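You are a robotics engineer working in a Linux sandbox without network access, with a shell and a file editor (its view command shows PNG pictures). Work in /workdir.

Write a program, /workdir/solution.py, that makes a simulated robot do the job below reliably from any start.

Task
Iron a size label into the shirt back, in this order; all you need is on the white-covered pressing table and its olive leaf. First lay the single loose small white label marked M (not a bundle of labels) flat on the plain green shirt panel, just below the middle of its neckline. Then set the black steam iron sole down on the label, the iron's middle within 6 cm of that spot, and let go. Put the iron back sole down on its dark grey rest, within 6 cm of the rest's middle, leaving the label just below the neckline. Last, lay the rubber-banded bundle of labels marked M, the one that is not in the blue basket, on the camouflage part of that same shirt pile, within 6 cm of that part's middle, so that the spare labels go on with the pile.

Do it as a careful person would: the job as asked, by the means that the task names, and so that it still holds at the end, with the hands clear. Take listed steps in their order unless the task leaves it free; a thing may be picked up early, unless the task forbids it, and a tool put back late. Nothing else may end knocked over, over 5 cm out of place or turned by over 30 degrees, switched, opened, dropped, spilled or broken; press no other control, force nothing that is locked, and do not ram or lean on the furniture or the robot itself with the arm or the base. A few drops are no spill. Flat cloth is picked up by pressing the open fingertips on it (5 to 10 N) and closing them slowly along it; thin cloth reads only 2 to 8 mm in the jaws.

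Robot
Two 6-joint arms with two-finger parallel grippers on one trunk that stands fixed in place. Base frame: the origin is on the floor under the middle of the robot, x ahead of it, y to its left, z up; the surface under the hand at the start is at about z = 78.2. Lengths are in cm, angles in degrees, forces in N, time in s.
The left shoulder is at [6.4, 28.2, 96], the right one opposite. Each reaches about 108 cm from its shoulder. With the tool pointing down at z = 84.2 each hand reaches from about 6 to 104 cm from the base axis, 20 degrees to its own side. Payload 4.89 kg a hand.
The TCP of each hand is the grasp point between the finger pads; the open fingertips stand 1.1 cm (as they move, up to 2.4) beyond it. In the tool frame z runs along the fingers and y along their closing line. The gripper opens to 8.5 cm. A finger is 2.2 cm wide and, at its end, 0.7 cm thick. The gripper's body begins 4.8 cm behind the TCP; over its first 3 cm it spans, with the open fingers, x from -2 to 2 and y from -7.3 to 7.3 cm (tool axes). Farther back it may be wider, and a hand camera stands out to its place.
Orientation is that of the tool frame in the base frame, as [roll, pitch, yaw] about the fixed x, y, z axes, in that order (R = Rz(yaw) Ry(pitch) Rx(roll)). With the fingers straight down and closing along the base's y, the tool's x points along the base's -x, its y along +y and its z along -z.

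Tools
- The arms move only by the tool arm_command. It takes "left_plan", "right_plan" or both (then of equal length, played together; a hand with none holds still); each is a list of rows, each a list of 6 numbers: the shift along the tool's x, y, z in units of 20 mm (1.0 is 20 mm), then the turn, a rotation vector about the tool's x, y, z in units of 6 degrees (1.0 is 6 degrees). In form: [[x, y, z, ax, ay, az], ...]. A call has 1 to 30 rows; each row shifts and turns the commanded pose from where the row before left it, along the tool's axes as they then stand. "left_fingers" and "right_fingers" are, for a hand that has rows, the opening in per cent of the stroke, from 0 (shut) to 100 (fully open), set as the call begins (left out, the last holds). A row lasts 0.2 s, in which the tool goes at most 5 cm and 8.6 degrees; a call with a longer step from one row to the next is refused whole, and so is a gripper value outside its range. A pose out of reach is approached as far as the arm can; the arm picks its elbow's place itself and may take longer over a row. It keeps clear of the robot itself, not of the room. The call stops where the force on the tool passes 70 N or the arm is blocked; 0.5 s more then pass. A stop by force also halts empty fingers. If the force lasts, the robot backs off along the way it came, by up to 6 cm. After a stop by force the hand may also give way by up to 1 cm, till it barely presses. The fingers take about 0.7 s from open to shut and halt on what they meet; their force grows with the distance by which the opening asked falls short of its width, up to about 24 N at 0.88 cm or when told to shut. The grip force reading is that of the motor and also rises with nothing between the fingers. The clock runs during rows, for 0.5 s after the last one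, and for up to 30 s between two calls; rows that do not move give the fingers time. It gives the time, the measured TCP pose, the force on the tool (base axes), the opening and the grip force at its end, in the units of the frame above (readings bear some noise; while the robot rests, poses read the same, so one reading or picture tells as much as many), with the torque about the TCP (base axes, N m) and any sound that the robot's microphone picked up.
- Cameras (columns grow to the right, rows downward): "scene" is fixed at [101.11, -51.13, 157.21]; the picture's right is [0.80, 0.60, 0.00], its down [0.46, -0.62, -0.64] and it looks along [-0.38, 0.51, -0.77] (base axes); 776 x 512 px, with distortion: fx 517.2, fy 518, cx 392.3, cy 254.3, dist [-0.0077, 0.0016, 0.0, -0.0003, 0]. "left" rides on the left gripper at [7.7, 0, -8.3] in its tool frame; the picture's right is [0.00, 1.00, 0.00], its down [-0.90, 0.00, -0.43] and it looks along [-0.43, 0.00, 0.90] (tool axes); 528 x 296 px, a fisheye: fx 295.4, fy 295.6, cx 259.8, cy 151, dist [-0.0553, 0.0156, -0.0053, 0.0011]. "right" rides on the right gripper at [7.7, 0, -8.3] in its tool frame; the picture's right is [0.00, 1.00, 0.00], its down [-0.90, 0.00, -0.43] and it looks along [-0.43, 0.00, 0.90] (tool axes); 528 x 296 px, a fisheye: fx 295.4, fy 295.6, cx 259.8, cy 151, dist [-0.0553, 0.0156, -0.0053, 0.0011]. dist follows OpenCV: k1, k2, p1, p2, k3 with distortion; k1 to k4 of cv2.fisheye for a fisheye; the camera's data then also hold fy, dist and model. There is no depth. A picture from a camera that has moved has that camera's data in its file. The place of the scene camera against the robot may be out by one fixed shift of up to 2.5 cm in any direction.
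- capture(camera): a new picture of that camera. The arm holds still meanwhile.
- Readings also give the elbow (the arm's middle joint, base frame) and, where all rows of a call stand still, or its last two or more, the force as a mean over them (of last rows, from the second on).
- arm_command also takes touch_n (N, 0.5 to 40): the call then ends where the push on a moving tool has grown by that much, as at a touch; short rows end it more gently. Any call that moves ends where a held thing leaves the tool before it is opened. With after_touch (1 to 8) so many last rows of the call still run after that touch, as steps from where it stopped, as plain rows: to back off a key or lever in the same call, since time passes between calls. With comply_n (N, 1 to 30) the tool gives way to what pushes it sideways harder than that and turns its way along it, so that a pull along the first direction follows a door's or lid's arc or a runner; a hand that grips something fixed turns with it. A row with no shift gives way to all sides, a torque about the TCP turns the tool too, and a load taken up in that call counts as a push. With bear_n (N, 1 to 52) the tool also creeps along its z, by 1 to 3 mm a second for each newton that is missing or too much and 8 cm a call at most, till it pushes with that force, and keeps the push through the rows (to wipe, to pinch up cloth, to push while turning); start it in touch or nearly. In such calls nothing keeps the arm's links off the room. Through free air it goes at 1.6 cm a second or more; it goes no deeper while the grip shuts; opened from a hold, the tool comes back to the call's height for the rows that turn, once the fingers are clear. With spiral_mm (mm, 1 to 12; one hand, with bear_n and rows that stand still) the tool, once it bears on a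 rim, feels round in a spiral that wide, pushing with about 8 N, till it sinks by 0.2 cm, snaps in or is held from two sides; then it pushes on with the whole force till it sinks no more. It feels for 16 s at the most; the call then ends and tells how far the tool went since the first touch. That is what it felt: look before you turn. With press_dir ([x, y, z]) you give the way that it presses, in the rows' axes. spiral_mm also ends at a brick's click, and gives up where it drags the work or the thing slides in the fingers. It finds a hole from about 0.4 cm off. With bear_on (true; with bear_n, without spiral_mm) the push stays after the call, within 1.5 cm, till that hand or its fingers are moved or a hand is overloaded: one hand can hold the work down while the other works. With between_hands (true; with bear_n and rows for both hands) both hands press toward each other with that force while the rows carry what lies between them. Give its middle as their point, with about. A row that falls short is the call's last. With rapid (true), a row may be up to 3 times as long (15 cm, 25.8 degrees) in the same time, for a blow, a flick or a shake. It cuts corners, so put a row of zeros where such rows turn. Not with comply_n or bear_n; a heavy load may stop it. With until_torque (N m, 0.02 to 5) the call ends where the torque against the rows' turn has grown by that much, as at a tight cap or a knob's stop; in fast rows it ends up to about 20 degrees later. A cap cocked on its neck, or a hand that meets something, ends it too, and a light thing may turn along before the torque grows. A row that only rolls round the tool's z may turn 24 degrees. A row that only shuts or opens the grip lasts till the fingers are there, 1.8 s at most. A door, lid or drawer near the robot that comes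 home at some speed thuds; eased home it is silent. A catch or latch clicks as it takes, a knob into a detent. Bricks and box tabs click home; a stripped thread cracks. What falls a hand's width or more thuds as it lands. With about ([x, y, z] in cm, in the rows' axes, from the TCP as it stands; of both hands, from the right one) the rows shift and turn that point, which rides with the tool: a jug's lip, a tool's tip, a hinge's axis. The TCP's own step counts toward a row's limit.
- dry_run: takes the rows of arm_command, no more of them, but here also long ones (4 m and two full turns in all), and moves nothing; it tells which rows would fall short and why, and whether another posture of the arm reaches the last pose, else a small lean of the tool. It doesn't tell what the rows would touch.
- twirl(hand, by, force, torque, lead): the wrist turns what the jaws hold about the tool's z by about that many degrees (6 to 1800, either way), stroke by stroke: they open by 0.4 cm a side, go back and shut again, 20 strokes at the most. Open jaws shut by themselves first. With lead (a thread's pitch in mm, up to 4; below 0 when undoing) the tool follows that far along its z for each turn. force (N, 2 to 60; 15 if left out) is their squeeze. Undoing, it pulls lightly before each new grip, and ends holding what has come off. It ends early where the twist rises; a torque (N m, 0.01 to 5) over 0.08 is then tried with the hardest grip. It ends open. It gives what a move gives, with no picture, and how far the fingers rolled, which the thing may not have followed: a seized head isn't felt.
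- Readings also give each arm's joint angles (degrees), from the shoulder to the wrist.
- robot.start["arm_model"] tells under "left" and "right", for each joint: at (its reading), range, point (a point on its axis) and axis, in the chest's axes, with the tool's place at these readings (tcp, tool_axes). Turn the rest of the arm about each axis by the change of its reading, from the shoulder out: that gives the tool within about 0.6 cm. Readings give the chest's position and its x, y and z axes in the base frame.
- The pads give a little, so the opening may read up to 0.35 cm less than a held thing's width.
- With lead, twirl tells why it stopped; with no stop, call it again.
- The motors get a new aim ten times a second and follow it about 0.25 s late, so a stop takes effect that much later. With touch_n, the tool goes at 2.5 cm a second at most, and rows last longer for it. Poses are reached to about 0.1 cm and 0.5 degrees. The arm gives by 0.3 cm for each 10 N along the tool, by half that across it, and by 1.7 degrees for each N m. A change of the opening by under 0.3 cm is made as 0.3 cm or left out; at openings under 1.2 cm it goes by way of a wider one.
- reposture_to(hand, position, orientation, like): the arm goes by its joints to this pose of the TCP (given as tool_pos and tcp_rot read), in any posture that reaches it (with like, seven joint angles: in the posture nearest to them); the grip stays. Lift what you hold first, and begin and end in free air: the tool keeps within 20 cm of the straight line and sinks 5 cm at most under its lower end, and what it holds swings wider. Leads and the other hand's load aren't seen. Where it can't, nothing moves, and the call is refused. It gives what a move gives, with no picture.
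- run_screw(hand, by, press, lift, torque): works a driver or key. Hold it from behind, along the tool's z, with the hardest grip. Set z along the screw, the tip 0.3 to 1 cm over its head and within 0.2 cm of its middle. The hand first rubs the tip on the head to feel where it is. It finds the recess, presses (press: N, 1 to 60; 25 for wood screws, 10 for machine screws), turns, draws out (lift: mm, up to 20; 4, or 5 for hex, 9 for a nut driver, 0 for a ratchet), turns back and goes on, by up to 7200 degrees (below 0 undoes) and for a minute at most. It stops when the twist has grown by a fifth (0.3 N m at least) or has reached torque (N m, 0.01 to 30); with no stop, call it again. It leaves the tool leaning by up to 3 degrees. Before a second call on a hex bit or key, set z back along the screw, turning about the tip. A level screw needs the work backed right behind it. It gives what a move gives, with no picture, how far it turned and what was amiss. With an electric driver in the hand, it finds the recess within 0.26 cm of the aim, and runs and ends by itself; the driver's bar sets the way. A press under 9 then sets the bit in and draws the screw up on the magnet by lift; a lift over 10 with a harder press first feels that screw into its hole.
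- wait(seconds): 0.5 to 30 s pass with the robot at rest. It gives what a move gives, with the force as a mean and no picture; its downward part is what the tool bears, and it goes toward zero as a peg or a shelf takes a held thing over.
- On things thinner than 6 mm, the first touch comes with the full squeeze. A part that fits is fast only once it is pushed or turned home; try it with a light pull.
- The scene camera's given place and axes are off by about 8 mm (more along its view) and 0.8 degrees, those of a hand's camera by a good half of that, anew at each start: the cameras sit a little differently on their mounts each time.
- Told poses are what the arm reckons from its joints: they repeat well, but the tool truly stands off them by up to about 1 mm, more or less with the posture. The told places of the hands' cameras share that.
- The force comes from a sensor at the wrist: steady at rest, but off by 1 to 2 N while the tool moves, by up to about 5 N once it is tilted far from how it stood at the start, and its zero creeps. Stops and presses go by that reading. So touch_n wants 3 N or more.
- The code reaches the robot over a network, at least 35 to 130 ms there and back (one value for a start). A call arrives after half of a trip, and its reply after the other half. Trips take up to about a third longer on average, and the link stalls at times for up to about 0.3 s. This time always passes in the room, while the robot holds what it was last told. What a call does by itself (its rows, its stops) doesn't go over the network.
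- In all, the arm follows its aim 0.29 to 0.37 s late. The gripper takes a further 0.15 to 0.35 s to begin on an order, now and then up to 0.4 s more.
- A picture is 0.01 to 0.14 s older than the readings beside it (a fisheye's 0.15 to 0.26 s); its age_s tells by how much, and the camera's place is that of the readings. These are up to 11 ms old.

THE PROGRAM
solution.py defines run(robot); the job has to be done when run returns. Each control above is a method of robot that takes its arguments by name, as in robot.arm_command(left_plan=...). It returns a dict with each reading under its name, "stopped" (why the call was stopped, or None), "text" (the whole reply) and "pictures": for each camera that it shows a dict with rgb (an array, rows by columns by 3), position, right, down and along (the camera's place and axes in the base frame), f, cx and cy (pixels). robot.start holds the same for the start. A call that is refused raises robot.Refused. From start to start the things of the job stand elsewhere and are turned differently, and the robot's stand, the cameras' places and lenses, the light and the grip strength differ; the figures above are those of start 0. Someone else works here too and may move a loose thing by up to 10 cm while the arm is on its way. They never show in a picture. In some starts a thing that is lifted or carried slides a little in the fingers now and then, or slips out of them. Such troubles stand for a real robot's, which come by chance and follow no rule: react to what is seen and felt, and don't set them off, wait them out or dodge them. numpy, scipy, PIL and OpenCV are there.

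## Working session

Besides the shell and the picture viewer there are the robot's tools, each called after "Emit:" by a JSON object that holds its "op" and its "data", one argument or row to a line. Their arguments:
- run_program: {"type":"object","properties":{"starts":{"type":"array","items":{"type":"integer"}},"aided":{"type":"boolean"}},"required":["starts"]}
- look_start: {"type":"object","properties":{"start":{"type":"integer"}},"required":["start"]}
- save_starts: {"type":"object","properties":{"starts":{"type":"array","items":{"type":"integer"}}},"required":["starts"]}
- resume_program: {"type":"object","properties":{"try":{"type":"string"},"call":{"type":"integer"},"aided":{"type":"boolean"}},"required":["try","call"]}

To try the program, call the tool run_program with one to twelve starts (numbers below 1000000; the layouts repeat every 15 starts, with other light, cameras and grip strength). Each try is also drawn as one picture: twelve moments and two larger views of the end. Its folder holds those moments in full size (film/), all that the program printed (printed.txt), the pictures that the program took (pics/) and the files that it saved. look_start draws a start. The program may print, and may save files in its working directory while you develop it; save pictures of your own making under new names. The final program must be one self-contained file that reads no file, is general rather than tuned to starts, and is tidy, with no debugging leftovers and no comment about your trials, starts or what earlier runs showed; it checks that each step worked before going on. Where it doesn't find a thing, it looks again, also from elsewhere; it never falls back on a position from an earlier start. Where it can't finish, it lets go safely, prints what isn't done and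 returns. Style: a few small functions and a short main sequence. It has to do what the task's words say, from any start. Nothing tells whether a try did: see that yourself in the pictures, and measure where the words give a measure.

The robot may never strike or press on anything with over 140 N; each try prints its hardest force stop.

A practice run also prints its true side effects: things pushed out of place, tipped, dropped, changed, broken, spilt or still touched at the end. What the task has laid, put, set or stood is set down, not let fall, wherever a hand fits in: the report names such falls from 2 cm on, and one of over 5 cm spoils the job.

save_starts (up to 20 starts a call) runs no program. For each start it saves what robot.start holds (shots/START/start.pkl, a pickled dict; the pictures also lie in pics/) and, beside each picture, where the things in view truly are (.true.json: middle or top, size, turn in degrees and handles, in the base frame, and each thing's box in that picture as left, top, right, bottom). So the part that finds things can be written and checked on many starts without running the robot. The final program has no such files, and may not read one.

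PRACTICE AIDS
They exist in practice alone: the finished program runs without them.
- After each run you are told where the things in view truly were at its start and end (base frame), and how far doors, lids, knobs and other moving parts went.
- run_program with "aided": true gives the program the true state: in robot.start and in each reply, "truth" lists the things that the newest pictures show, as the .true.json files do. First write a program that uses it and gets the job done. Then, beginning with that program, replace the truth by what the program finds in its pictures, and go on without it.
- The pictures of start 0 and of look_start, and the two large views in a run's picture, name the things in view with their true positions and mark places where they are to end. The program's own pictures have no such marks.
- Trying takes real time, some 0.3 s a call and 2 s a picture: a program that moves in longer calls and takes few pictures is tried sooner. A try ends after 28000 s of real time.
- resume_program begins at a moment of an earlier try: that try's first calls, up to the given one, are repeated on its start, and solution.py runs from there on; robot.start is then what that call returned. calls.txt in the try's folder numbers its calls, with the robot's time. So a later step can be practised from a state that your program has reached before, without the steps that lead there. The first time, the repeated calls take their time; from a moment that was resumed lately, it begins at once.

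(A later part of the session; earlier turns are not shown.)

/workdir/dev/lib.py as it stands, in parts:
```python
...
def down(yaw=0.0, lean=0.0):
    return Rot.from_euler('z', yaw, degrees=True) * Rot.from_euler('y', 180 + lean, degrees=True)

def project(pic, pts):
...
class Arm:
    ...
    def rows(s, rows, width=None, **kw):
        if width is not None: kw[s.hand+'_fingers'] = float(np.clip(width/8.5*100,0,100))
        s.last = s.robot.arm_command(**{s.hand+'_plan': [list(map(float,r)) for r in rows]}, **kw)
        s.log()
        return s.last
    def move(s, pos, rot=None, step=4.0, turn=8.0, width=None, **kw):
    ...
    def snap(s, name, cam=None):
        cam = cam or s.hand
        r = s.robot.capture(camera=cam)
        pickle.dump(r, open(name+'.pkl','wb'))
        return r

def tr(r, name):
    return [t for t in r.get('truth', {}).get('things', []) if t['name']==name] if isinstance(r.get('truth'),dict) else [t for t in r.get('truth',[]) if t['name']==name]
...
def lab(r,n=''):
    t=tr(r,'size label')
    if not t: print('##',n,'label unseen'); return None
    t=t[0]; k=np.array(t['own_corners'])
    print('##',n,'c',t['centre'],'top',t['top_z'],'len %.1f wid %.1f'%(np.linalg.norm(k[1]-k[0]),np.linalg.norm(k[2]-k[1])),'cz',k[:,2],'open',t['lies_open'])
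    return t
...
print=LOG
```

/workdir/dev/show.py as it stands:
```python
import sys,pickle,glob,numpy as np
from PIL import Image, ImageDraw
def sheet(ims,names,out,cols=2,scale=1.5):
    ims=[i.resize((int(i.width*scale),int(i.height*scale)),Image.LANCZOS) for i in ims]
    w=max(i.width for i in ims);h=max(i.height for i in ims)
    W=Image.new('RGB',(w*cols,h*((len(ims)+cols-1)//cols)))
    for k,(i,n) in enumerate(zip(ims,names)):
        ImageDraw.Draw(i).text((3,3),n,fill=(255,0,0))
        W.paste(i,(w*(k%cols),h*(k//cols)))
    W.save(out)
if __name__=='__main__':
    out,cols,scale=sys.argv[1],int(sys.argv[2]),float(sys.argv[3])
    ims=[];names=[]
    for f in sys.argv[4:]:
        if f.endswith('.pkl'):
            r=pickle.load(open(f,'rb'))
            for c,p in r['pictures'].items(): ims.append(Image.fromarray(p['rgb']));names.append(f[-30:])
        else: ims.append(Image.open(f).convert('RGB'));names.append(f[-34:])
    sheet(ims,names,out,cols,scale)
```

View /workdir/pics/v.png

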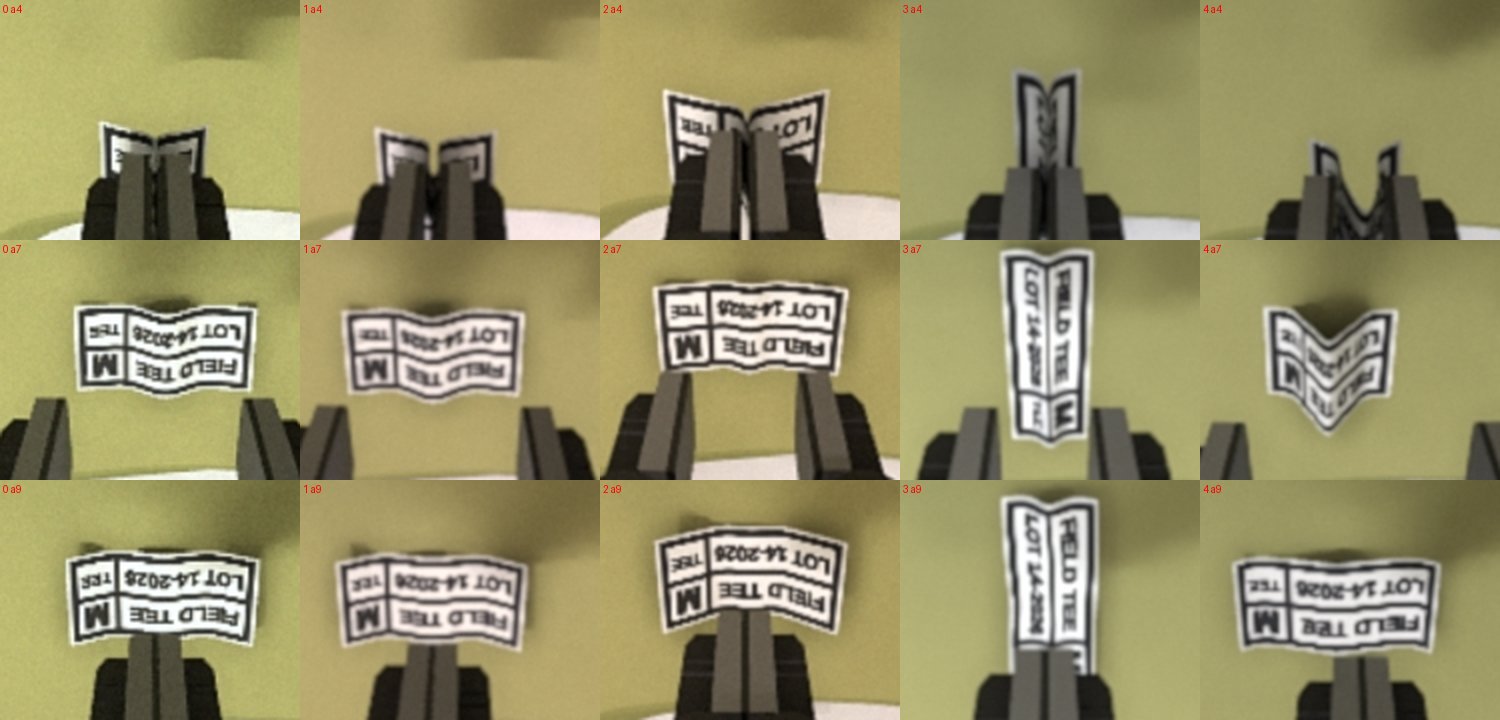

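Emit:
{"op": "run_program", "data": {
  "starts": [4],
  "aided": true
}}

```text
start 4: the program crashed; ended at 3 s after 1 calls; force stops 0; side effects: none; picture: runs/005_start4/film.png
truly, at the start (base frame, cm): size label middle [43.0, 15.0, 78.0], its own corners [[40.0, 16.2, 78.0], [43.9, 11.9, 78.0], [46.0, 13.8, 78.0], [42.1, 18.1, 78.0]], 100% lying open; panel neck area top [85.0, 26.3, 78.0], turned -90.0 degrees; steam iron middle [86.2, -16.0, 86.3], turned 17.0 degrees; pressing table top [101.0, 40.0, 78.0], turned -90.0 degrees; iron rest middle [86.6, -15.6, 78.6], turned -82.0 degrees; rubber-banded label bundle middle [26.7, -2.8, 78.8], turned 111.0 degrees; shirt back panel middle [64.0, 25.9, 78.3], its own corners [[54.4, 54.8, 78.3], [55.0, -2.5, 78.2], [58.8, -0.6, 78.4], [66.1, 42.0, 78.5]], 57% lying open; iron heat dial middle [83.7, -12.6, 87.1], turned to 180.0 degrees (shut 0.0, open 240.0); shirt back panel middle [72.3, 26.8, 78.2], its own corners [[53.4, 54.3, 78.2], [54.9, -1.2, 78.2], [89.6, 1.2, 78.2], [82.6, 46.3, 78.3]], 100% lying open; shirt back panel middle [72.7, 27.7, 78.0], its own corners [[52.9, 56.2, 78.0], [55.4, -2.3, 78.0], [90.4, 1.4, 78.0], [87.6, 56.3, 78.0]], 100% lying open; uncut label strip middle [61.6, -35.8, 75.0], its own corners [[31.5, -28.5, 75.0], [30.7, -34.3, 75.0], [91.7, -43.1, 75.0], [92.5, -37.3, 75.0]], 100% lying open; shirt back panel middle [72.9, 26.1, 78.1], its own corners [[54.2, 55.6, 78.1], [55.1, -4.2, 78.0], [90.5, -1.1, 78.0], [88.1, 54.2, 78.1]], 100% lying open; steam button middle [88.5, -9.6, 91.8], slid to -0.0 (shut 0.0, open 0.4); loose paper leaf middle [87.6, -16.5, 78.1], its own corners [[72.4, -8.7, 78.1], [73.6, -26.3, 78.1], [102.7, -24.3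, 78.1], [101.6, -6.8, 78.2]], 100% lying open; loose paper leaf middle [87.6, -15.9, 78.1], its own corners [[72.6, -7.2, 78.1], [73.4, -25.9, 78.0], [102.6, -24.7, 78.1], [101.8, -5.9, 78.1]], 100% lying open; loose paper leaf middle [87.6, -15.3, 78.0], its own corners [[72.3, -6.4, 78.1], [73.8, -26.4, 78.0], [102.9, -24.2, 78.0], [101.4, -4.3, 78.0]], 100% lying open
truly, at the end (base frame, cm): size label middle [43.0, 15.0, 78.0], its own corners [[40.0, 16.2, 78.0], [43.9, 11.9, 78.0], [46.0, 13.8, 78.0], [42.1, 18.1, 78.0]], 100% lying open; panel neck area top [85.0, 26.3, 78.0], turned -90.0 degrees; steam iron middle [86.2, -16.0, 86.3], turned 17.0 degrees; pressing table top [101.0, 40.0, 78.0], turned -90.0 degrees; iron rest middle [86.6, -15.6, 78.6], turned -82.0 degrees; rubber-banded label bundle middle [26.7, -2.8, 78.8], turned 111.0 degrees; shirt back panel middle [64.0, 25.9, 78.3], its own corners [[54.4, 54.8, 78.3], [55.0, -2.5, 78.2], [58.8, -0.6, 78.4], [66.1, 42.0, 78.5]], 57% lying open; shirt back panel middle [72.3, 26.8, 78.2], its own corners [[53.4, 54.3, 78.2], [54.9, -1.2, 78.2], [89.6, 1.2, 78.2], [82.6, 46.3, 78.3]], 100% lying open; shirt back panel middle [72.9, 26.1, 78.1], its own corners [[54.2, 55.6, 78.1], [55.1, -4.2, 78.0], [90.5, -1.1, 78.0], [88.1, 54.2, 78.1]], 100% lying open; shirt back panel middle [72.7, 27.7, 78.0], its own corners [[52.9, 56.2, 78.0], [55.4, -2.3, 78.0], [90.4, 1.4, 78.0], [87.6, 56.3, 78.0]], 100% lying open; iron heat dial middle [83.7, -12.6, 87.1], turned to 180.0 degrees (shut 0.0, open 240.0); uncut label strip middle [61.6, -35.8, 75.0], its own corners [[31.5, -28.5, 75.0], [30.7, -34.3, 75.0], [91.7, -43.1, 75.0], [92.5, -37.3, 75.0]], 100% lying open; steam button middle [88.5, -9.6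, 91.8], slid to -0.0 (shut 0.0, open 0.4); loose paper leaf middle [87.6, -16.5, 78.1], its own corners [[72.4, -8.7, 78.1], [73.6, -26.3, 78.1], [102.7, -24.3, 78.1], [101.6, -6.8, 78.2]], 100% lying open; loose paper leaf middle [87.6, -15.9, 78.1], its own corners [[72.6, -7.2, 78.1], [73.4, -25.9, 78.0], [102.6, -24.7, 78.1], [101.8, -5.9, 78.1]], 100% lying open; loose paper leaf middle [87.6, -15.3, 78.0], its own corners [[72.3, -6.4, 78.1], [73.8, -26.4, 78.0], [102.9, -24.2, 78.0], [101.4, -4.3, 78.0]], 100% lying open
truly, parts that move: iron heat dial turns from 0 (shut) to 240 (open) degrees: 180 at the start, 180 to 180 on the way, 180 at the end; steam button slides from 0 (shut) to 4 (open) mm: -0 at the start, -0 to -0 on the way, -0 at the end
Traceback (most recent call last):
  File "solution.py", line 79, in run
    L.move(c+[0,0,8], down(yaw), width=w0)
    ~~~~~~^^^^^^^^^^^^^^^^^^^^^^^^^^^^^^^^
  File "solution.py", line 48, in move
    s.rows(rows[i:i+30], width, **kw)
    ~~~~~~^^^^^^^^^^^^^^^^^^^^^^^^^^^
  File "solution.py", line 38, in rows
    s.log()
    ~~~~~^^
  File "solution.py", line 34, in log
    LOG(tag, 't',L.get('time'), h, L[h+'_tool_pos'], L[h+'_tcp_rot'], 'F', L[h+'_force'], 'T', L[h+'_ft_torque'], 'w', L[h+'_grip_width'], L[h+'_finger_force'], 'stop', (L['stopped'] or '')[:60], [l[:150] for l in L['text'].split('\n') if l!=L['stopped'] and not l.startswith(('left_','right_','time','chest','left joints','right joints'))])
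    ~~~^^^^^^^^^^^^^^^^^^^^^^^^^^^^^^^^^^^^^^^^^^^^^^^^^^^^^^^^^^^^^^^^^^^^^^^^^^^^^^^^^^^^^^^^^^^^^^^^^^^^^^^^^^^^^^^^^^^^^^^^^^^^^^^^^^^^^^^^^^^^^^^^^^^^^^^^^^^^^^^^^^^^^^^^^^^^^^^^^^^^^^^^^^^^^^^^^^^^^^^^^^^^^^^^^^^^^^^^^^^^^^^^^^^^^^^^^^^^^^^^^^^^^^^^^^^^^^^^^^^^^^^^^^^^^^^^^^^^^^^^^^^^^^^^^^^^^^^^^^^^^^^^^^^^^^^^^^^^^^^^^^^^^^^^^^^^^^
  File "solution.py", line 68, in LOG
    with open('log.txt','a') as f: print(*a,file=f)
                                   ~~~~~^^^^^^^^^^^
TypeError: LOG() got an unexpected keyword argument 'file'
```

```bash
cd /workdir; sed -i "s/f: print(\*a,file=f)/f: f.write(' '.join(map(str,a))+'\\\\n')/" dev/lib.py; tail -3 dev/lib.py; cat dev/lib.py dev/e4.py > solution.py
```

```text
def LOG(*a):
    with open('log.txt','a') as f: f.write(' '.join(map(str,a))+'\n')
print=LOG
```

Emit:
{"op": "run_program", "data": {
  "starts": [4],
  "aided": true
}}

```text
start 4: the program ran to its end; ended at 63 s after 42 calls; force stops 0; side effects: iron was dropped, not set down; steam iron was let fall 5 cm into its place; picture: runs/006_start4/film.png
truly, at the start (base frame, cm): size label middle [43.0, 15.0, 78.0], its own corners [[40.0, 16.2, 78.0], [43.9, 11.9, 78.0], [46.0, 13.8, 78.0], [42.1, 18.1, 78.0]], 100% lying open; panel neck area top [85.0, 26.3, 78.0], turned -90.0 degrees; steam iron middle [86.2, -16.0, 86.3], turned 17.0 degrees; pressing table top [101.0, 40.0, 78.0], turned -90.0 degrees; iron rest middle [86.6, -15.6, 78.6], turned -82.0 degrees; rubber-banded label bundle middle [26.7, -2.8, 78.8], turned 111.0 degrees; shirt back panel middle [64.0, 25.9, 78.3], its own corners [[54.4, 54.8, 78.3], [55.0, -2.5, 78.2], [58.8, -0.6, 78.4], [66.1, 42.0, 78.5]], 57% lying open; iron heat dial middle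 [83.7, -12.6, 87.1], turned to 180.0 degrees (shut 0.0, open 240.0); shirt back panel middle [72.3, 26.8, 78.2], its own corners [[53.4, 54.3, 78.2], [54.9, -1.2, 78.2], [89.6, 1.2, 78.2], [82.6, 46.3, 78.3]], 100% lying open; shirt back panel middle [72.7, 27.7, 78.0], its own corners [[52.9, 56.2, 78.0], [55.4, -2.3, 78.0], [90.4, 1.4, 78.0], [87.6, 56.3, 78.0]], 100% lying open; uncut label strip middle [61.6, -35.8, 75.0], its own corners [[31.5, -28.5, 75.0], [30.7, -34.3, 75.0], [91.7, -43.1, 75.0], [92.5, -37.3, 75.0]], 100% lying open; shirt back panel middle [72.9, 26.1, 78.1], its own corners [[54.2, 55.6, 78.1], [55.1, -4.2, 78.0], [90.5, -1.1, 78.0], [88.1, 54.2, 78.1]], 100% lying open; steam button middle [88.5, -9.6, 91.8], slid to -0.0 (shut 0.0, open 0.4); loose paper leaf middle [87.6, -16.5, 78.1], its own corners [[72.4, -8.7, 78.1], [73.6, -26.3, 78.1], [102.7, -24.3, 78.1], [101.6, -6.8, 78.2]], 100% lying open; loose paper leaf middle [87.6, -15.9, 78.1], its own corners [[72.6, -7.2, 78.1], [73.4, -25.9, 78.0], [102.6, -24.7, 78.1], [101.8, -5.9, 78.1]], 100% lying open; loose paper leaf middle [87.6, -15.3, 78.0], its own corners [[72.3, -6.4, 78.1], [73.8, -26.4, 78.0], [102.9, -24.2, 78.0], [101.4, -4.3, 78.0]], 100% lying open
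truly, at the end (base frame, cm): size label middle [85.0, 25.7, 78.6], its own corners [[83.7, 28.4, 78.6], [83.6, 23.1, 78.6], [86.3, 23.1, 78.6], [86.5, 28.2, 78.6]], 98% lying open; panel neck area top [85.0, 26.3, 78.0], turned -90.0 degrees; steam iron middle [87.1, 3.1, 85.3], turned 13.0 degrees; pressing table top [101.0, 40.0, 78.0], turned -90.0 degrees; iron rest middle [86.6, -15.7, 78.6], turned -82.0 degrees; rubber-banded label bundle middle [26.7, -2.8, 78.8], turned 111.0 degrees; steam button middle [89.7, 9.4, 90.8], slid to -0.0 (shut 0.0, open 0.4); iron heat dial middle [84.7, 6.7, 86.2], turned to 180.0 degrees (shut 0.0, open 240.0); loose paper leaf middle [87.6, -14.8, 78.0], its own corners [[72.4, -5.1, 78.0], [73.6, -26.1, 78.0], [102.8, -24.5, 78.0], [101.6, -3.5, 78.0]], 100% lying open; loose paper leaf middle [87.6, -15.3, 78.0], its own corners [[72.3, -6.4, 78.1], [73.8, -26.4, 78.0], [102.9, -24.2, 78.0], [101.4, -4.3, 78.0]], 100% lying open; loose paper leaf middle [87.6, -15.9, 78.1], its own corners [[72.6, -7.2, 78.1], [73.4, -25.9, 78.0], [102.6, -24.7, 78.1], [101.8, -5.9, 78.1]], 100% lying open; loose paper leaf middle [87.6, -16.5, 78.1], its own corners [[72.4, -8.7, 78.1], [73.6, -26.3, 78.1], [102.7, -24.3, 78.1], [101.6, -6.8, 78.1]], 100% lying open; shirt back panel middle [72.9, 26.1, 78.1], its own corners [[54.2, 55.6, 78.1], [55.1, -4.2, 78.0], [90.4, -1.1, 78.0], [88.1, 54.2, 78.1]], 100% lying open; shirt back panel middle [72.3, 26.8, 78.2], its own corners [[53.4, 54.3, 78.2], [54.9, -1.2, 78.2], [89.8, 1.4, 78.1], [82.6, 46.3, 78.3]], 100% lying open; shirt back panel middle [72.7, 27.7, 78.0], its own corners [[52.9, 56.2, 78.0], [55.4, -2.3, 78.0], [90.4, 1.4, 78.0], [87.6, 56.3, 78.0]], 100% lying open; label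 cup middle [105.5, 20.0, 80.4], turned -90.0 degrees
truly, parts that move: iron heat dial turns from 0 (shut) to 240 (open) degrees: 180 at the start, 180 to 180 on the way, 180 at the end; steam button slides from 0 (shut) to 4 (open) mm: -0 at the start, -0 to -0 on the way, -0 at the end; binder clip handle turns from 0 (shut) to 36 (open) degrees: -0 at the start, -0 to -0 on the way, -0 at the end; lighter trigger slides from 0 (shut) to 5 (open) mm: -0 at the start, -0 to -0 on the way, -0 at the end
```

```bash
cd /workdir; D=$(ls -d runs/* | tail -1); tail -n +11 $D/log.txt | cut -c1-220;  python3 dev/show.py pics/v.png 3 0.7 $D/b?.pkl $D/b[025]h.pkl
```

```text
 t 24.9 left [85.0, 26.33, 80.38] [179.9, 0.4, -180.0] F [-1.2, 0.2, 4.5] T [0.0, 0.01, 0.01] w 4.45 0.7 stop  []
## a6 c [85.0, 25.6, 78.8] top 79.5 len 5.2 wid 2.8 cz [79.5 78.2 78.2 79.5] open 0.97
 t 26.7 left [85.02, 26.25, 84.93] [179.9, -0.4, 180.0] F [-0.4, 0.0, 0.3] T [0.0, -0.08, -0.01] w 4.45 0.0 stop  []
## a7 c [85.0, 25.7, 78.6] top 79.2 len 5.3 wid 2.8 cz [78.6 78.6 78.6 78.6] open 0.97
 t 30.1 left [49.92, 54.93, 104.93] [-179.7, 0.4, -180.0] F [0.8, -0.3, -0.3] T [0.06, 0.1, 0.0] w 8.48 0.0 stop  []
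 t 32.4 right [83.72, -13.33, 103.73] [179.9, 0.1, -162.8] F [-0.3, 0.6, 0.2] T [-0.09, -0.04, -0.01] w 6.53 0.0 stop  []
 t 38.1 right [83.63, -13.5, 91.2] [-179.8, -0.2, -163.3] F [0.4, 0.1, 0.1] T [-0.03, 0.08, 0.01] w 6.53 0.1 stop  []
 t 40.6 right [83.65, -13.43, 91.2] [-179.8, 0.0, -163.3] F [-0.1, 3.5, 2.8] T [-0.14, 0.39, -0.08] w 3.17 43.3 stop  []
## b0 c [85.0, 25.7, 78.6] top 79.2 len 5.3 wid 2.8 cz [78.6 78.6 78.6 78.6] open 0.97
## b0 [{'centre': [86.3, -16.0, 86.3], 'yaw': 17.0, 'tilt': 0, 'foot_top_z': [79.1, 93.4]}]
 t 42.4 right [83.67, -13.48, 91.34] [179.9, 0.1, -163.3] F [-0.4, 0.2, -21.1] T [0.14, -0.27, 0.01] w 3.17 43.2 stop  []
 t 43.7 right [83.72, -13.48, 91.49] [179.9, 0.2, -163.3] F [0.3, 0.5, -21.1] T [0.1, -0.18, 0.01] w 3.17 42.8 stop  []
 t 47.1 right [83.64, -13.33, 97.89] [-180.0, -0.2, -163.4] F [0.4, 0.1, -21.7] T [0.22, -0.16, -0.01] w 3.17 42.7 stop  []
 t 48.4 right [83.64, -13.34, 97.88] [-180.0, -0.3, -163.4] F [0.1, 0.2, -21.7] T [0.22, -0.17, -0.02] w 3.17 43.5 stop  []
## b1 c [85.0, 25.7, 78.6] top 79.2 len 5.3 wid 2.8 cz [78.6 78.6 78.6 78.6] open 0.97
## b1 [{'centre': [86.4, -15.9, 92.9], 'yaw': 17.0, 'tilt': 2, 'foot_top_z': [85.3, 100.6]}]
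 t 50.9 right [83.69, 1.37, 97.59] [-179.9, 0.8, -162.9] F [-0.6, 0.3, -21.2] T [0.13, -0.22, 0.01] w 3.17 42.8 stop  ['right hand out of reach, approached as far as the arm can: row 8 (row 8: joint 3 at its end (1 is at
 t 52.2 right [83.69, 1.37, 97.63] [-180.0, 0.9, -162.9] F [-0.3, 0.0, -20.8] T [0.17, -0.18, 0.01] w 3.17 42.5 stop  []
## b2 c [85.0, 25.7, 78.6] top 79.2 len 5.3 wid 2.8 cz [78.6 78.6 78.6 78.6] open 0.97
## b2 [{'centre': [86.7, -1.0, 92.7], 'yaw': 17.0, 'tilt': 5, 'foot_top_z': [84.4, 101.0]}]
 t 54.0 right [83.52, 2.36, 97.1] [179.9, 1.2, -162.9] F [0.3, -0.4, -21.3] T [0.2, -0.1, 0.03] w 3.17 43.0 stop  ['right hand out of reach, approached as far as the arm can: row 4 (row 4: joint 3 at its end (1 is at the
 t 55.7 right [83.31, 3.4, 96.64] [179.8, 1.6, -162.8] F [-0.3, -0.6, -21.4] T [0.22, -0.18, 0.03] w 3.17 42.5 stop  ['right hand out of reach, approached as far as the arm can: row 4 (row 4: joint 3 at its end (1 is at 
 t 57.0 right [83.14, 4.07, 96.23] [179.7, 1.7, -162.8] F [-0.4, -1.1, -20.9] T [0.28, -0.18, 0.02] w 3.17 42.3 stop  ['right hand out of reach, approached as far as the arm can: row 3 (row 3: joint 3 at its end (1 is at
 t 58.3 right [83.14, 4.06, 96.24] [179.7, 1.7, -162.8] F [-0.5, -1.2, -20.9] T [0.29, -0.19, 0.02] w 3.17 43.1 stop  []
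## b3 c [85.0, 25.7, 78.6] top 79.2 len 5.3 wid 2.8 cz [78.6 78.6 78.6 78.6] open 0.97
## b3 [{'centre': [86.2, 1.7, 91.4], 'yaw': 17.0, 'tilt': 6, 'foot_top_z': [82.8, 99.9]}]
 t 61.7 right [82.91, 3.96, 96.19] [-180.0, 1.3, -162.8] F [0.0, 1.0, 0.5] T [-0.14, 0.0, 0.01] w 6.53 0.1 stop  []
## b4 c [85.0, 25.7, 78.6] top 79.2 len 5.3 wid 2.7 cz [78.6 78.6 78.6 78.6] open 0.98
## b4 [{'centre': [87.1, 3.1, 85.3], 'yaw': 13.0, 'tilt': 1, 'foot_top_z': [78.1, 92.5]}]
 t 62.8 right [82.85, 3.84, 97.18] [179.7, 1.7, -162.8] F [-0.3, 0.3, 0.0] T [-0.05, -0.04, -0.01] w 6.53 0.0 stop  ['right hand out of reach, approached as far as the arm can: row 1 (row 1: joint 3 at its end (1 is at t
## b5 c [85.0, 25.7, 78.6] top 79.2 len 5.3 wid 2.7 cz [78.6 78.6 78.6 78.6] open 0.98
## b5 [{'centre': [87.1, 3.1, 85.3], 'yaw': 13.0, 'tilt': 1, 'foot_top_z': [78.1, 92.5]}]
```

View /workdir/pics/v.png

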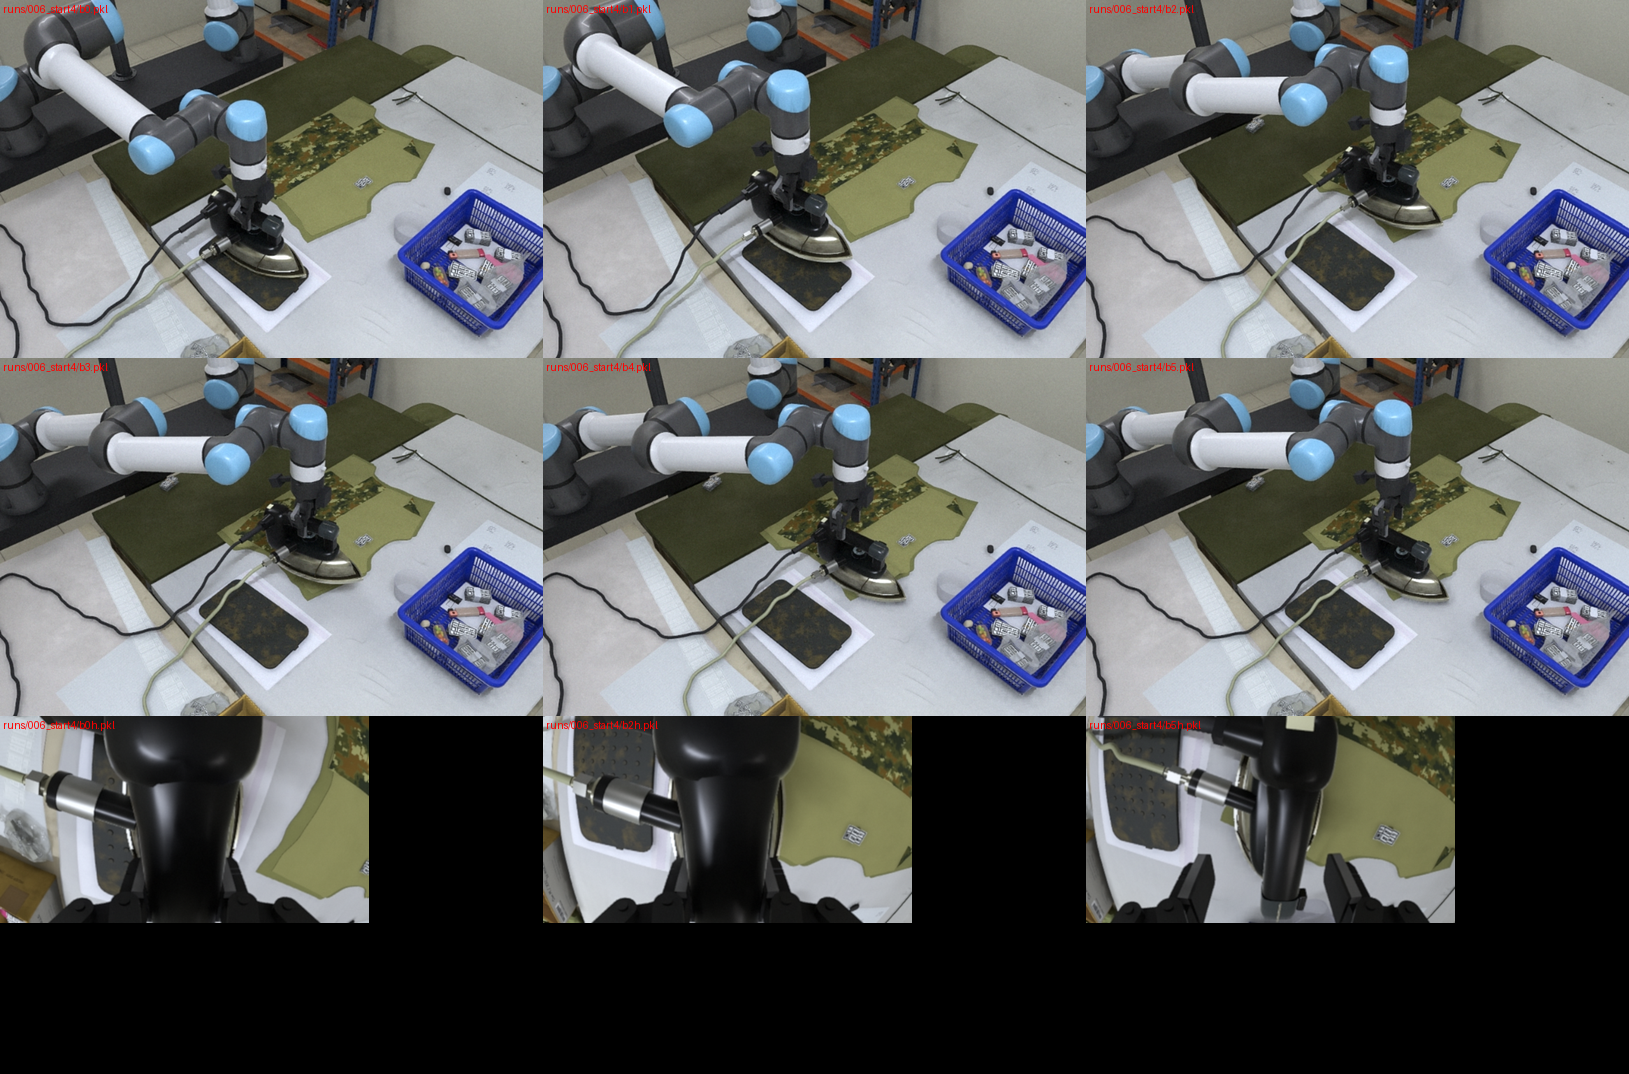

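```bash
cd /workdir; cat > dev/reach.py <<'E'
import numpy as np,sys,pickle
sys.path.insert(0,'dev')
from lib import down,project,tr
import builtins
def ext(side,p,R):
    z=R.apply([0,0,1]); w=np.array(p)-24.2*z-[6,42*side,96]
    a=np.arctan2(w[1],w[0])+side*np.arcsin(13.3/np.hypot(*w[:2]))
    n=np.array([-np.sin(a),np.cos(a),0]); f=np.array([np.cos(a),np.sin(a),0])
    d5=np.cross(z,n); d5/=np.linalg.norm(d5); d5*=np.sign(d5@f)
    w1=w-10*d5
    return np.hypot(w1@f,w1[2])
if __name__=='__main__':
  for dx,dy in[(0,0),(0,-5),(0,-10),(5,0),(5,-5),(5,-10)]:
    g=np.array([80+dx,26.3+dy]); out=[]
    for lean in(0,10,15,20,25,30,35):
        b=min((ext(-1,[*(g-4.5*np.array([np.cos(np.radians(y)),np.sin(np.radians(y))])),94],down(y,-lean)),y) for y in range(0,80,5))
        out.append('%d:%.1f(%d)'%(lean,*b))
    print(dx,dy,*out)
  for n in('b0','b1','b2','b3'):
    r=pickle.load(open(f'runs/006_start4/{n}h.pkl','rb')); r2=pickle.load(open(f'runs/006_start4/{n}.pkl','rb'))
    print(n,[(k,t['centre'],t.get('axis'),t.get('handles')) for k in('steam iron','iron heat dial','steam button') for t in (tr(r2,k) or tr(r,k))])
  import cv2
  from PIL import Image
  ims=[]
  u=np.array([np.cos(np.radians(17)),np.sin(np.radians(17)),0]);v=np.array([-u[1],u[0],0])
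  for n,z in(('b1',91.7),('b3',91.7),('b4',91.7),('b1',80),('b4',80),('b5',80)):
    p=pickle.load(open(f'runs/002_start0/{n}.pkl','rb'))['pictures']['right']
    U,V=np.meshgrid(np.arange(-15,19,1/15),np.arange(10,-14,-1/15))
    P=np.array([78.7,-13.4,z])+U[...,None]*u+V[...,None]*v
    m=project(p,P).astype('f4'); im=cv2.remap(p['rgb'],m,None,cv2.INTER_CUBIC)
    im=(255*(im/255)**.6).astype('u1')
    for k in range(-15,19,5): cv2.line(im,((k+15)*15,0),((k+15)*15,400),(255,0,0) if k else (0,255,0),1)
    for k in range(-10,11,5): cv2.line(im,(0,(10-k)*15),(600,(10-k)*15),(255,0,0) if k else (0,255,0),1)
    ims.append(im)
  Image.fromarray(np.vstack([np.hstack(ims[:3]),np.hstack(ims[3:])])).save('pics/v.png')
E
python3 dev/reach.py
```

```text
0 0 0:88.1(45) 10:83.6(45) 15:81.5(45) 20:79.4(45) 25:77.5(45) 30:75.7(45) 35:74.0(45)
0 -5 0:84.9(40) 10:80.4(40) 15:78.2(40) 20:76.1(40) 25:74.2(40) 30:72.4(40) 35:70.7(40)
0 -10 0:81.8(40) 10:77.3(40) 15:75.1(40) 20:73.0(40) 25:71.0(40) 30:69.2(40) 35:67.5(40)
5 0 0:91.8(40) 10:87.3(40) 15:85.2(40) 20:83.1(40) 25:81.2(40) 30:79.4(40) 35:77.8(40)
5 -5 0:88.6(40) 10:84.2(40) 15:82.0(40) 20:79.9(40) 25:78.0(40) 30:76.2(40) 35:74.5(40)
5 -10 0:85.7(35) 10:81.2(35) 15:79.0(35) 20:76.9(35) 25:75.0(35) 30:73.2(35) 35:71.5(40)
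b0 [('steam iron', [86.3, -16.0, 86.3], None, [[83.7, -13.4, 91.8]]), ('iron heat dial', [83.7, -12.6, 87.1], [0.0, 0.0, -1.0], [[83.7, -12.6, 87.2]]), ('steam button', [88.5, -9.6, 91.8], [0.29, -0.96, 0.0], None)]
b1 [('steam iron', [86.4, -15.9, 92.9], None, [[83.7, -13.3, 98.4]]), ('iron heat dial', [83.8, -12.4, 93.8], [0.03, 0.02, -1.0], [[83.8, -12.4, 93.9]]), ('steam button', [88.5, -9.6, 98.6], [0.29, -0.96, -0.01], None)]
b2 [('steam iron', [86.7, -1.0, 92.7], None, [[83.7, 1.4, 98.1]]), ('iron heat dial', [84.0, 2.4, 93.5], [0.08, 0.03, -1.0], [[84.0, 2.4, 93.6]]), ('steam button', [88.5, 5.2, 98.6], [0.3, -0.96, -0.01], None)]
b3 [('steam iron', [86.2, 1.7, 91.4], None, [[83.2, 4.1, 96.7]]), ('iron heat dial', [83.5, 5.1, 92.1], [0.09, 0.04, -0.99], [[83.5, 5.1, 92.2]]), ('steam button', [87.9, 7.9, 97.3], [0.3, -0.95, -0.02], None)]
```

View /workdir/pics/v.png

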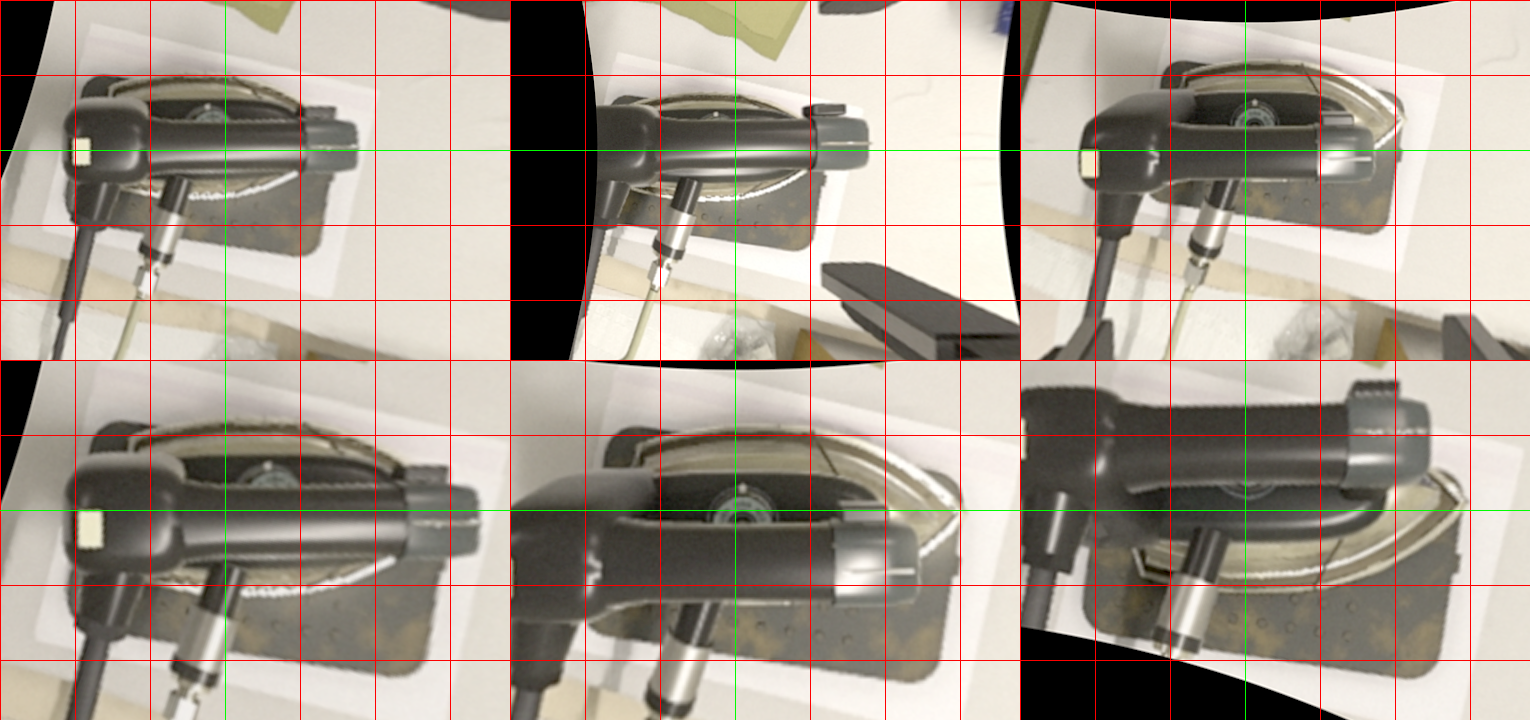

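```bash
cd /workdir; cat > dev/e5.py <<'E'
def U(a): return np.array([np.cos(np.radians(a)),np.sin(np.radians(a)),0])
def run(robot):
    L, R = Arm(robot,'left'), Arm(robot,'right')
    t=tr(robot.start,'size label')[0]
    c=np.array(t['centre']); k=np.array(t['own_corners']); e=k[1]-k[0]
    a=np.degrees(np.arctan2(e[1],e[0]))
    yaw=(a-90+90)%180-90
    g=np.array(tr(robot.start,'panel neck area')[0]['top'])+[0,0,.2]
    def see(n): return lab(L.snap(n),n)
    w0=3.6
    L.move(c+[0,0,8], down(yaw), width=w0)
    L.move(c+[0,0,3.2], down(yaw))
    L.move(c+[0,0,0.5], down(yaw), step=0.3, touch_n=4)
    L.rows([Z]*3, bear_n=7)
    L.rows([Z]*5, width=0, bear_n=7)
    L.move(c+[0,0,8], down(yaw), step=1)
    L.move(g+[0,0,8], down(0))
    L.move(g+[0,0,3.5], down(0))
    L.move(g+[0,0,1], down(0), step=0.3, touch_n=3)
    L.rows([Z]*3, bear_n=5)
    L.rows([Z]*5, width=w0, bear_n=5); see('a6')
    L.move(g+[0,0,7], down(0), step=1); t=see('a7')
    p=np.array(t['centre']); p[2]=78.2
    for i,d in enumerate((0,-1.7,1.7)):
        q=p+[0,d,0]
        L.move(q+[0,0,4.5], down(90), width=0.8)
        L.move(q+[0,0,1], down(90), step=0.3, touch_n=6)
        L.rows([Z]*3, bear_n=8)
        L.move(q+[0,0,5], down(90), step=1); see('a8%d'%i)
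    L.move(g+[0,0,7], down(0), width=8.5); t=see('a9')
    L.move([50,55,105],down(0),width=8.5)
    it=tr(robot.start,'steam iron')[0]
    h=np.array(it['handles'][0])-1.3*U(17)
    def iron(n):
        r=R.snap(n,'scene'); lab(r,n); print('##',n,[{k:v for k,v in t.items() if k in('centre','yaw','tilt','foot_top_z','handles')} for t in tr(r,'steam iron')],[t['axis'] for t in tr(r,'iron heat dial')]); R.snap(n+'h')
    def grab(h,y):
        R.move(h+[0,0,-0.6],down(y,-30),step=1.5,touch_n=10)
        R.rows([Z]*5,width=0)
    def put(q,y):
        R.move(q+[0,0,-2],down(y,-30),step=.3,touch_n=22); R.rows([Z]*3)
    R.move(h+[0,0,10],down(17,-30),width=6.5)
    d=robot.dry_run(right_plan=[[0,0,15,0,0,0],[0,30,0,0,0,0]]); print({k:v for k,v in d.items() if k!='truth'})
    d=robot.dry_run(right_plan=[[0,0,1,0,0,0]]); print({k:v for k,v in d.items() if k!='truth'})
    grab(h,17); iron('b0')
    p=R.pos
    R.move(p+[0,0,3],step=.5); R.rows([Z]*3); iron('b1')
    q=np.array([g[0],g[1],p[2]-.9])-U(40)*4.3+U(130)*1
    R.move(q+[0,0,3.5],down(40,-30),step=2); R.rows([Z]*3); iron('b2')
    put(q,40); iron('b3')
    R.rows([Z]*5,width=7.5); 
    q=R.pos
    R.move(q+[0,0,5]-U(40)*2); iron('b4')
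    R.move(q); R.rows([Z]*5,width=0)
    R.move(q+[0,0,3.5],step=.5); iron('b5')
    R.move(p+[0,0,2.6],down(10,-30),step=2); iron('b6')
    put(p,10); iron('b7')
    R.rows([Z]*5,width=7.5); 
    R.move(p+[0,0,10]); iron('b8')
    L.move(g+[0,0,10],down(0)); see('c')
E
cat dev/lib.py dev/e5.py > solution.py
```

```text
(no output)
```

Emit:
{"op": "run_program", "data": {
  "starts": [4],
  "aided": true
}}

```text
start 4: the program ran to its end; ended at 112 s after 73 calls; force stops 0; side effects: none; picture: runs/007_start4/film.png
truly, at the start (base frame, cm): size label middle [43.0, 15.0, 78.0], its own corners [[40.0, 16.2, 78.0], [43.9, 11.9, 78.0], [46.0, 13.8, 78.0], [42.1, 18.1, 78.0]], 100% lying open; panel neck area top [85.0, 26.3, 78.0], turned -90.0 degrees; steam iron middle [86.2, -16.0, 86.3], turned 17.0 degrees; pressing table top [101.0, 40.0, 78.0], turned -90.0 degrees; iron rest middle [86.6, -15.6, 78.6], turned -82.0 degrees; rubber-banded label bundle middle [26.7, -2.8, 78.8], turned 111.0 degrees; shirt back panel middle [64.0, 25.9, 78.3], its own corners [[54.4, 54.8, 78.3], [55.0, -2.5, 78.2], [58.8, -0.6, 78.4], [66.1, 42.0, 78.5]], 57% lying open; iron heat dial middle [83.7, -12.6, 87.1], turned to 180.0 degrees (shut 0.0, open 240.0); shirt back panel middle [72.3, 26.8, 78.2], its own corners [[53.4, 54.3, 78.2], [54.9, -1.2, 78.2], [89.6, 1.2, 78.2], [82.6, 46.3, 78.3]], 100% lying open; shirt back panel middle [72.7, 27.7, 78.0], its own corners [[52.9, 56.2, 78.0], [55.4, -2.3, 78.0], [90.4, 1.4, 78.0], [87.6, 56.3, 78.0]], 100% lying open; uncut label strip middle [61.6, -35.8, 75.0], its own corners [[31.5, -28.5, 75.0], [30.7, -34.3, 75.0], [91.7, -43.1, 75.0], [92.5, -37.3, 75.0]], 100% lying open;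 shirt back panel middle [72.9, 26.1, 78.1], its own corners [[54.2, 55.6, 78.1], [55.1, -4.2, 78.0], [90.5, -1.1, 78.0], [88.1, 54.2, 78.1]], 100% lying open; steam button middle [88.5, -9.6, 91.8], slid to -0.0 (shut 0.0, open 0.4); loose paper leaf middle [87.6, -16.5, 78.1], its own corners [[72.4, -8.7, 78.1], [73.6, -26.3, 78.1], [102.7, -24.3, 78.1], [101.6, -6.8, 78.2]], 100% lying open; loose paper leaf middle [87.6, -15.9, 78.1], its own corners [[72.6, -7.2, 78.1], [73.4, -25.9, 78.0], [102.6, -24.7, 78.1], [101.8, -5.9, 78.1]], 100% lying open; loose paper leaf middle [87.6, -15.3, 78.0], its own corners [[72.3, -6.4, 78.1], [73.8, -26.4, 78.0], [102.9, -24.2, 78.0], [101.4, -4.3, 78.0]], 100% lying open
truly, at the end (base frame, cm): size label middle [84.9, 26.2, 78.3], its own corners [[83.5, 29.1, 78.3], [83.5, 23.3, 78.3], [86.3, 23.3, 78.3], [86.3, 29.1, 78.3]], 100% lying open; panel neck area top [85.0, 26.3, 78.0], turned -90.0 degrees; steam iron middle [86.2, -16.5, 86.3], turned 11.0 degrees; pressing table top [101.0, 40.0, 78.0], turned -90.0 degrees; iron rest middle [86.6, -15.7, 78.6], turned -82.0 degrees; rubber-banded label bundle middle [26.7, -2.8, 78.8], turned 111.0 degrees; steam button middle [89.1, -10.3, 91.8], slid to -0.0 (shut 0.0, open 0.4); iron heat dial middle [84.0, -12.8, 87.1], turned to 180.0 degrees (shut 0.0, open 240.0); shirt back panel middle [72.9, 26.1, 78.1], its own corners [[54.2, 55.6, 78.1], [55.1, -4.2, 78.0], [90.5, -1.1, 78.0], [88.1, 54.2, 78.1]], 100% lying open; shirt back panel middle [72.7, 27.7, 78.0], its own corners [[52.9, 56.2, 78.0], [55.4, -2.3, 78.0], [90.4, 1.4, 78.0], [87.6, 56.3, 78.0]], 100% lying open; shirt back panel middle [72.3, 26.8, 78.2], its own corners [[53.4, 54.3, 78.2], [54.9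, -1.2, 78.2], [89.6, 1.2, 78.2], [82.6, 46.3, 78.3]], 100% lying open; shirt back panel middle [64.0, 25.9, 78.3], its own corners [[54.4, 54.8, 78.3], [55.0, -2.5, 78.2], [58.8, -0.6, 78.4], [66.1, 42.0, 78.5]], 57% lying open; label cup middle [105.5, 20.0, 80.4], turned -90.0 degrees; loose paper leaf middle [87.6, -14.8, 78.0], its own corners [[72.4, -5.1, 78.0], [73.6, -26.1, 78.0], [102.8, -24.5, 78.0], [101.6, -3.5, 78.0]], 100% lying open; loose paper leaf middle [87.6, -15.3, 78.0], its own corners [[72.3, -6.4, 78.1], [73.8, -26.4, 78.0], [102.9, -24.2, 78.0], [101.4, -4.3, 78.0]], 100% lying open; loose paper leaf middle [87.6, -16.0, 78.1], its own corners [[72.6, -7.2, 78.1], [73.4, -26.0, 78.0], [102.6, -24.7, 78.1], [101.8, -5.9, 78.1]], 100% lying open
truly, parts that move: iron heat dial turns from 0 (shut) to 240 (open) degrees: 180 at the start, 180 to 180 on the way, 180 at the end; steam button slides from 0 (shut) to 4 (open) mm: -0 at the start, -0 to -0 on the way, -0 at the end; binder clip handle turns from 0 (shut) to 36 (open) degrees: -0 at the start, -0 to -0 on the way, -0 at the end; lighter trigger slides from 0 (shut) to 5 (open) mm: -0 at the start, -0 to -0 on the way, -0 at the end
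```

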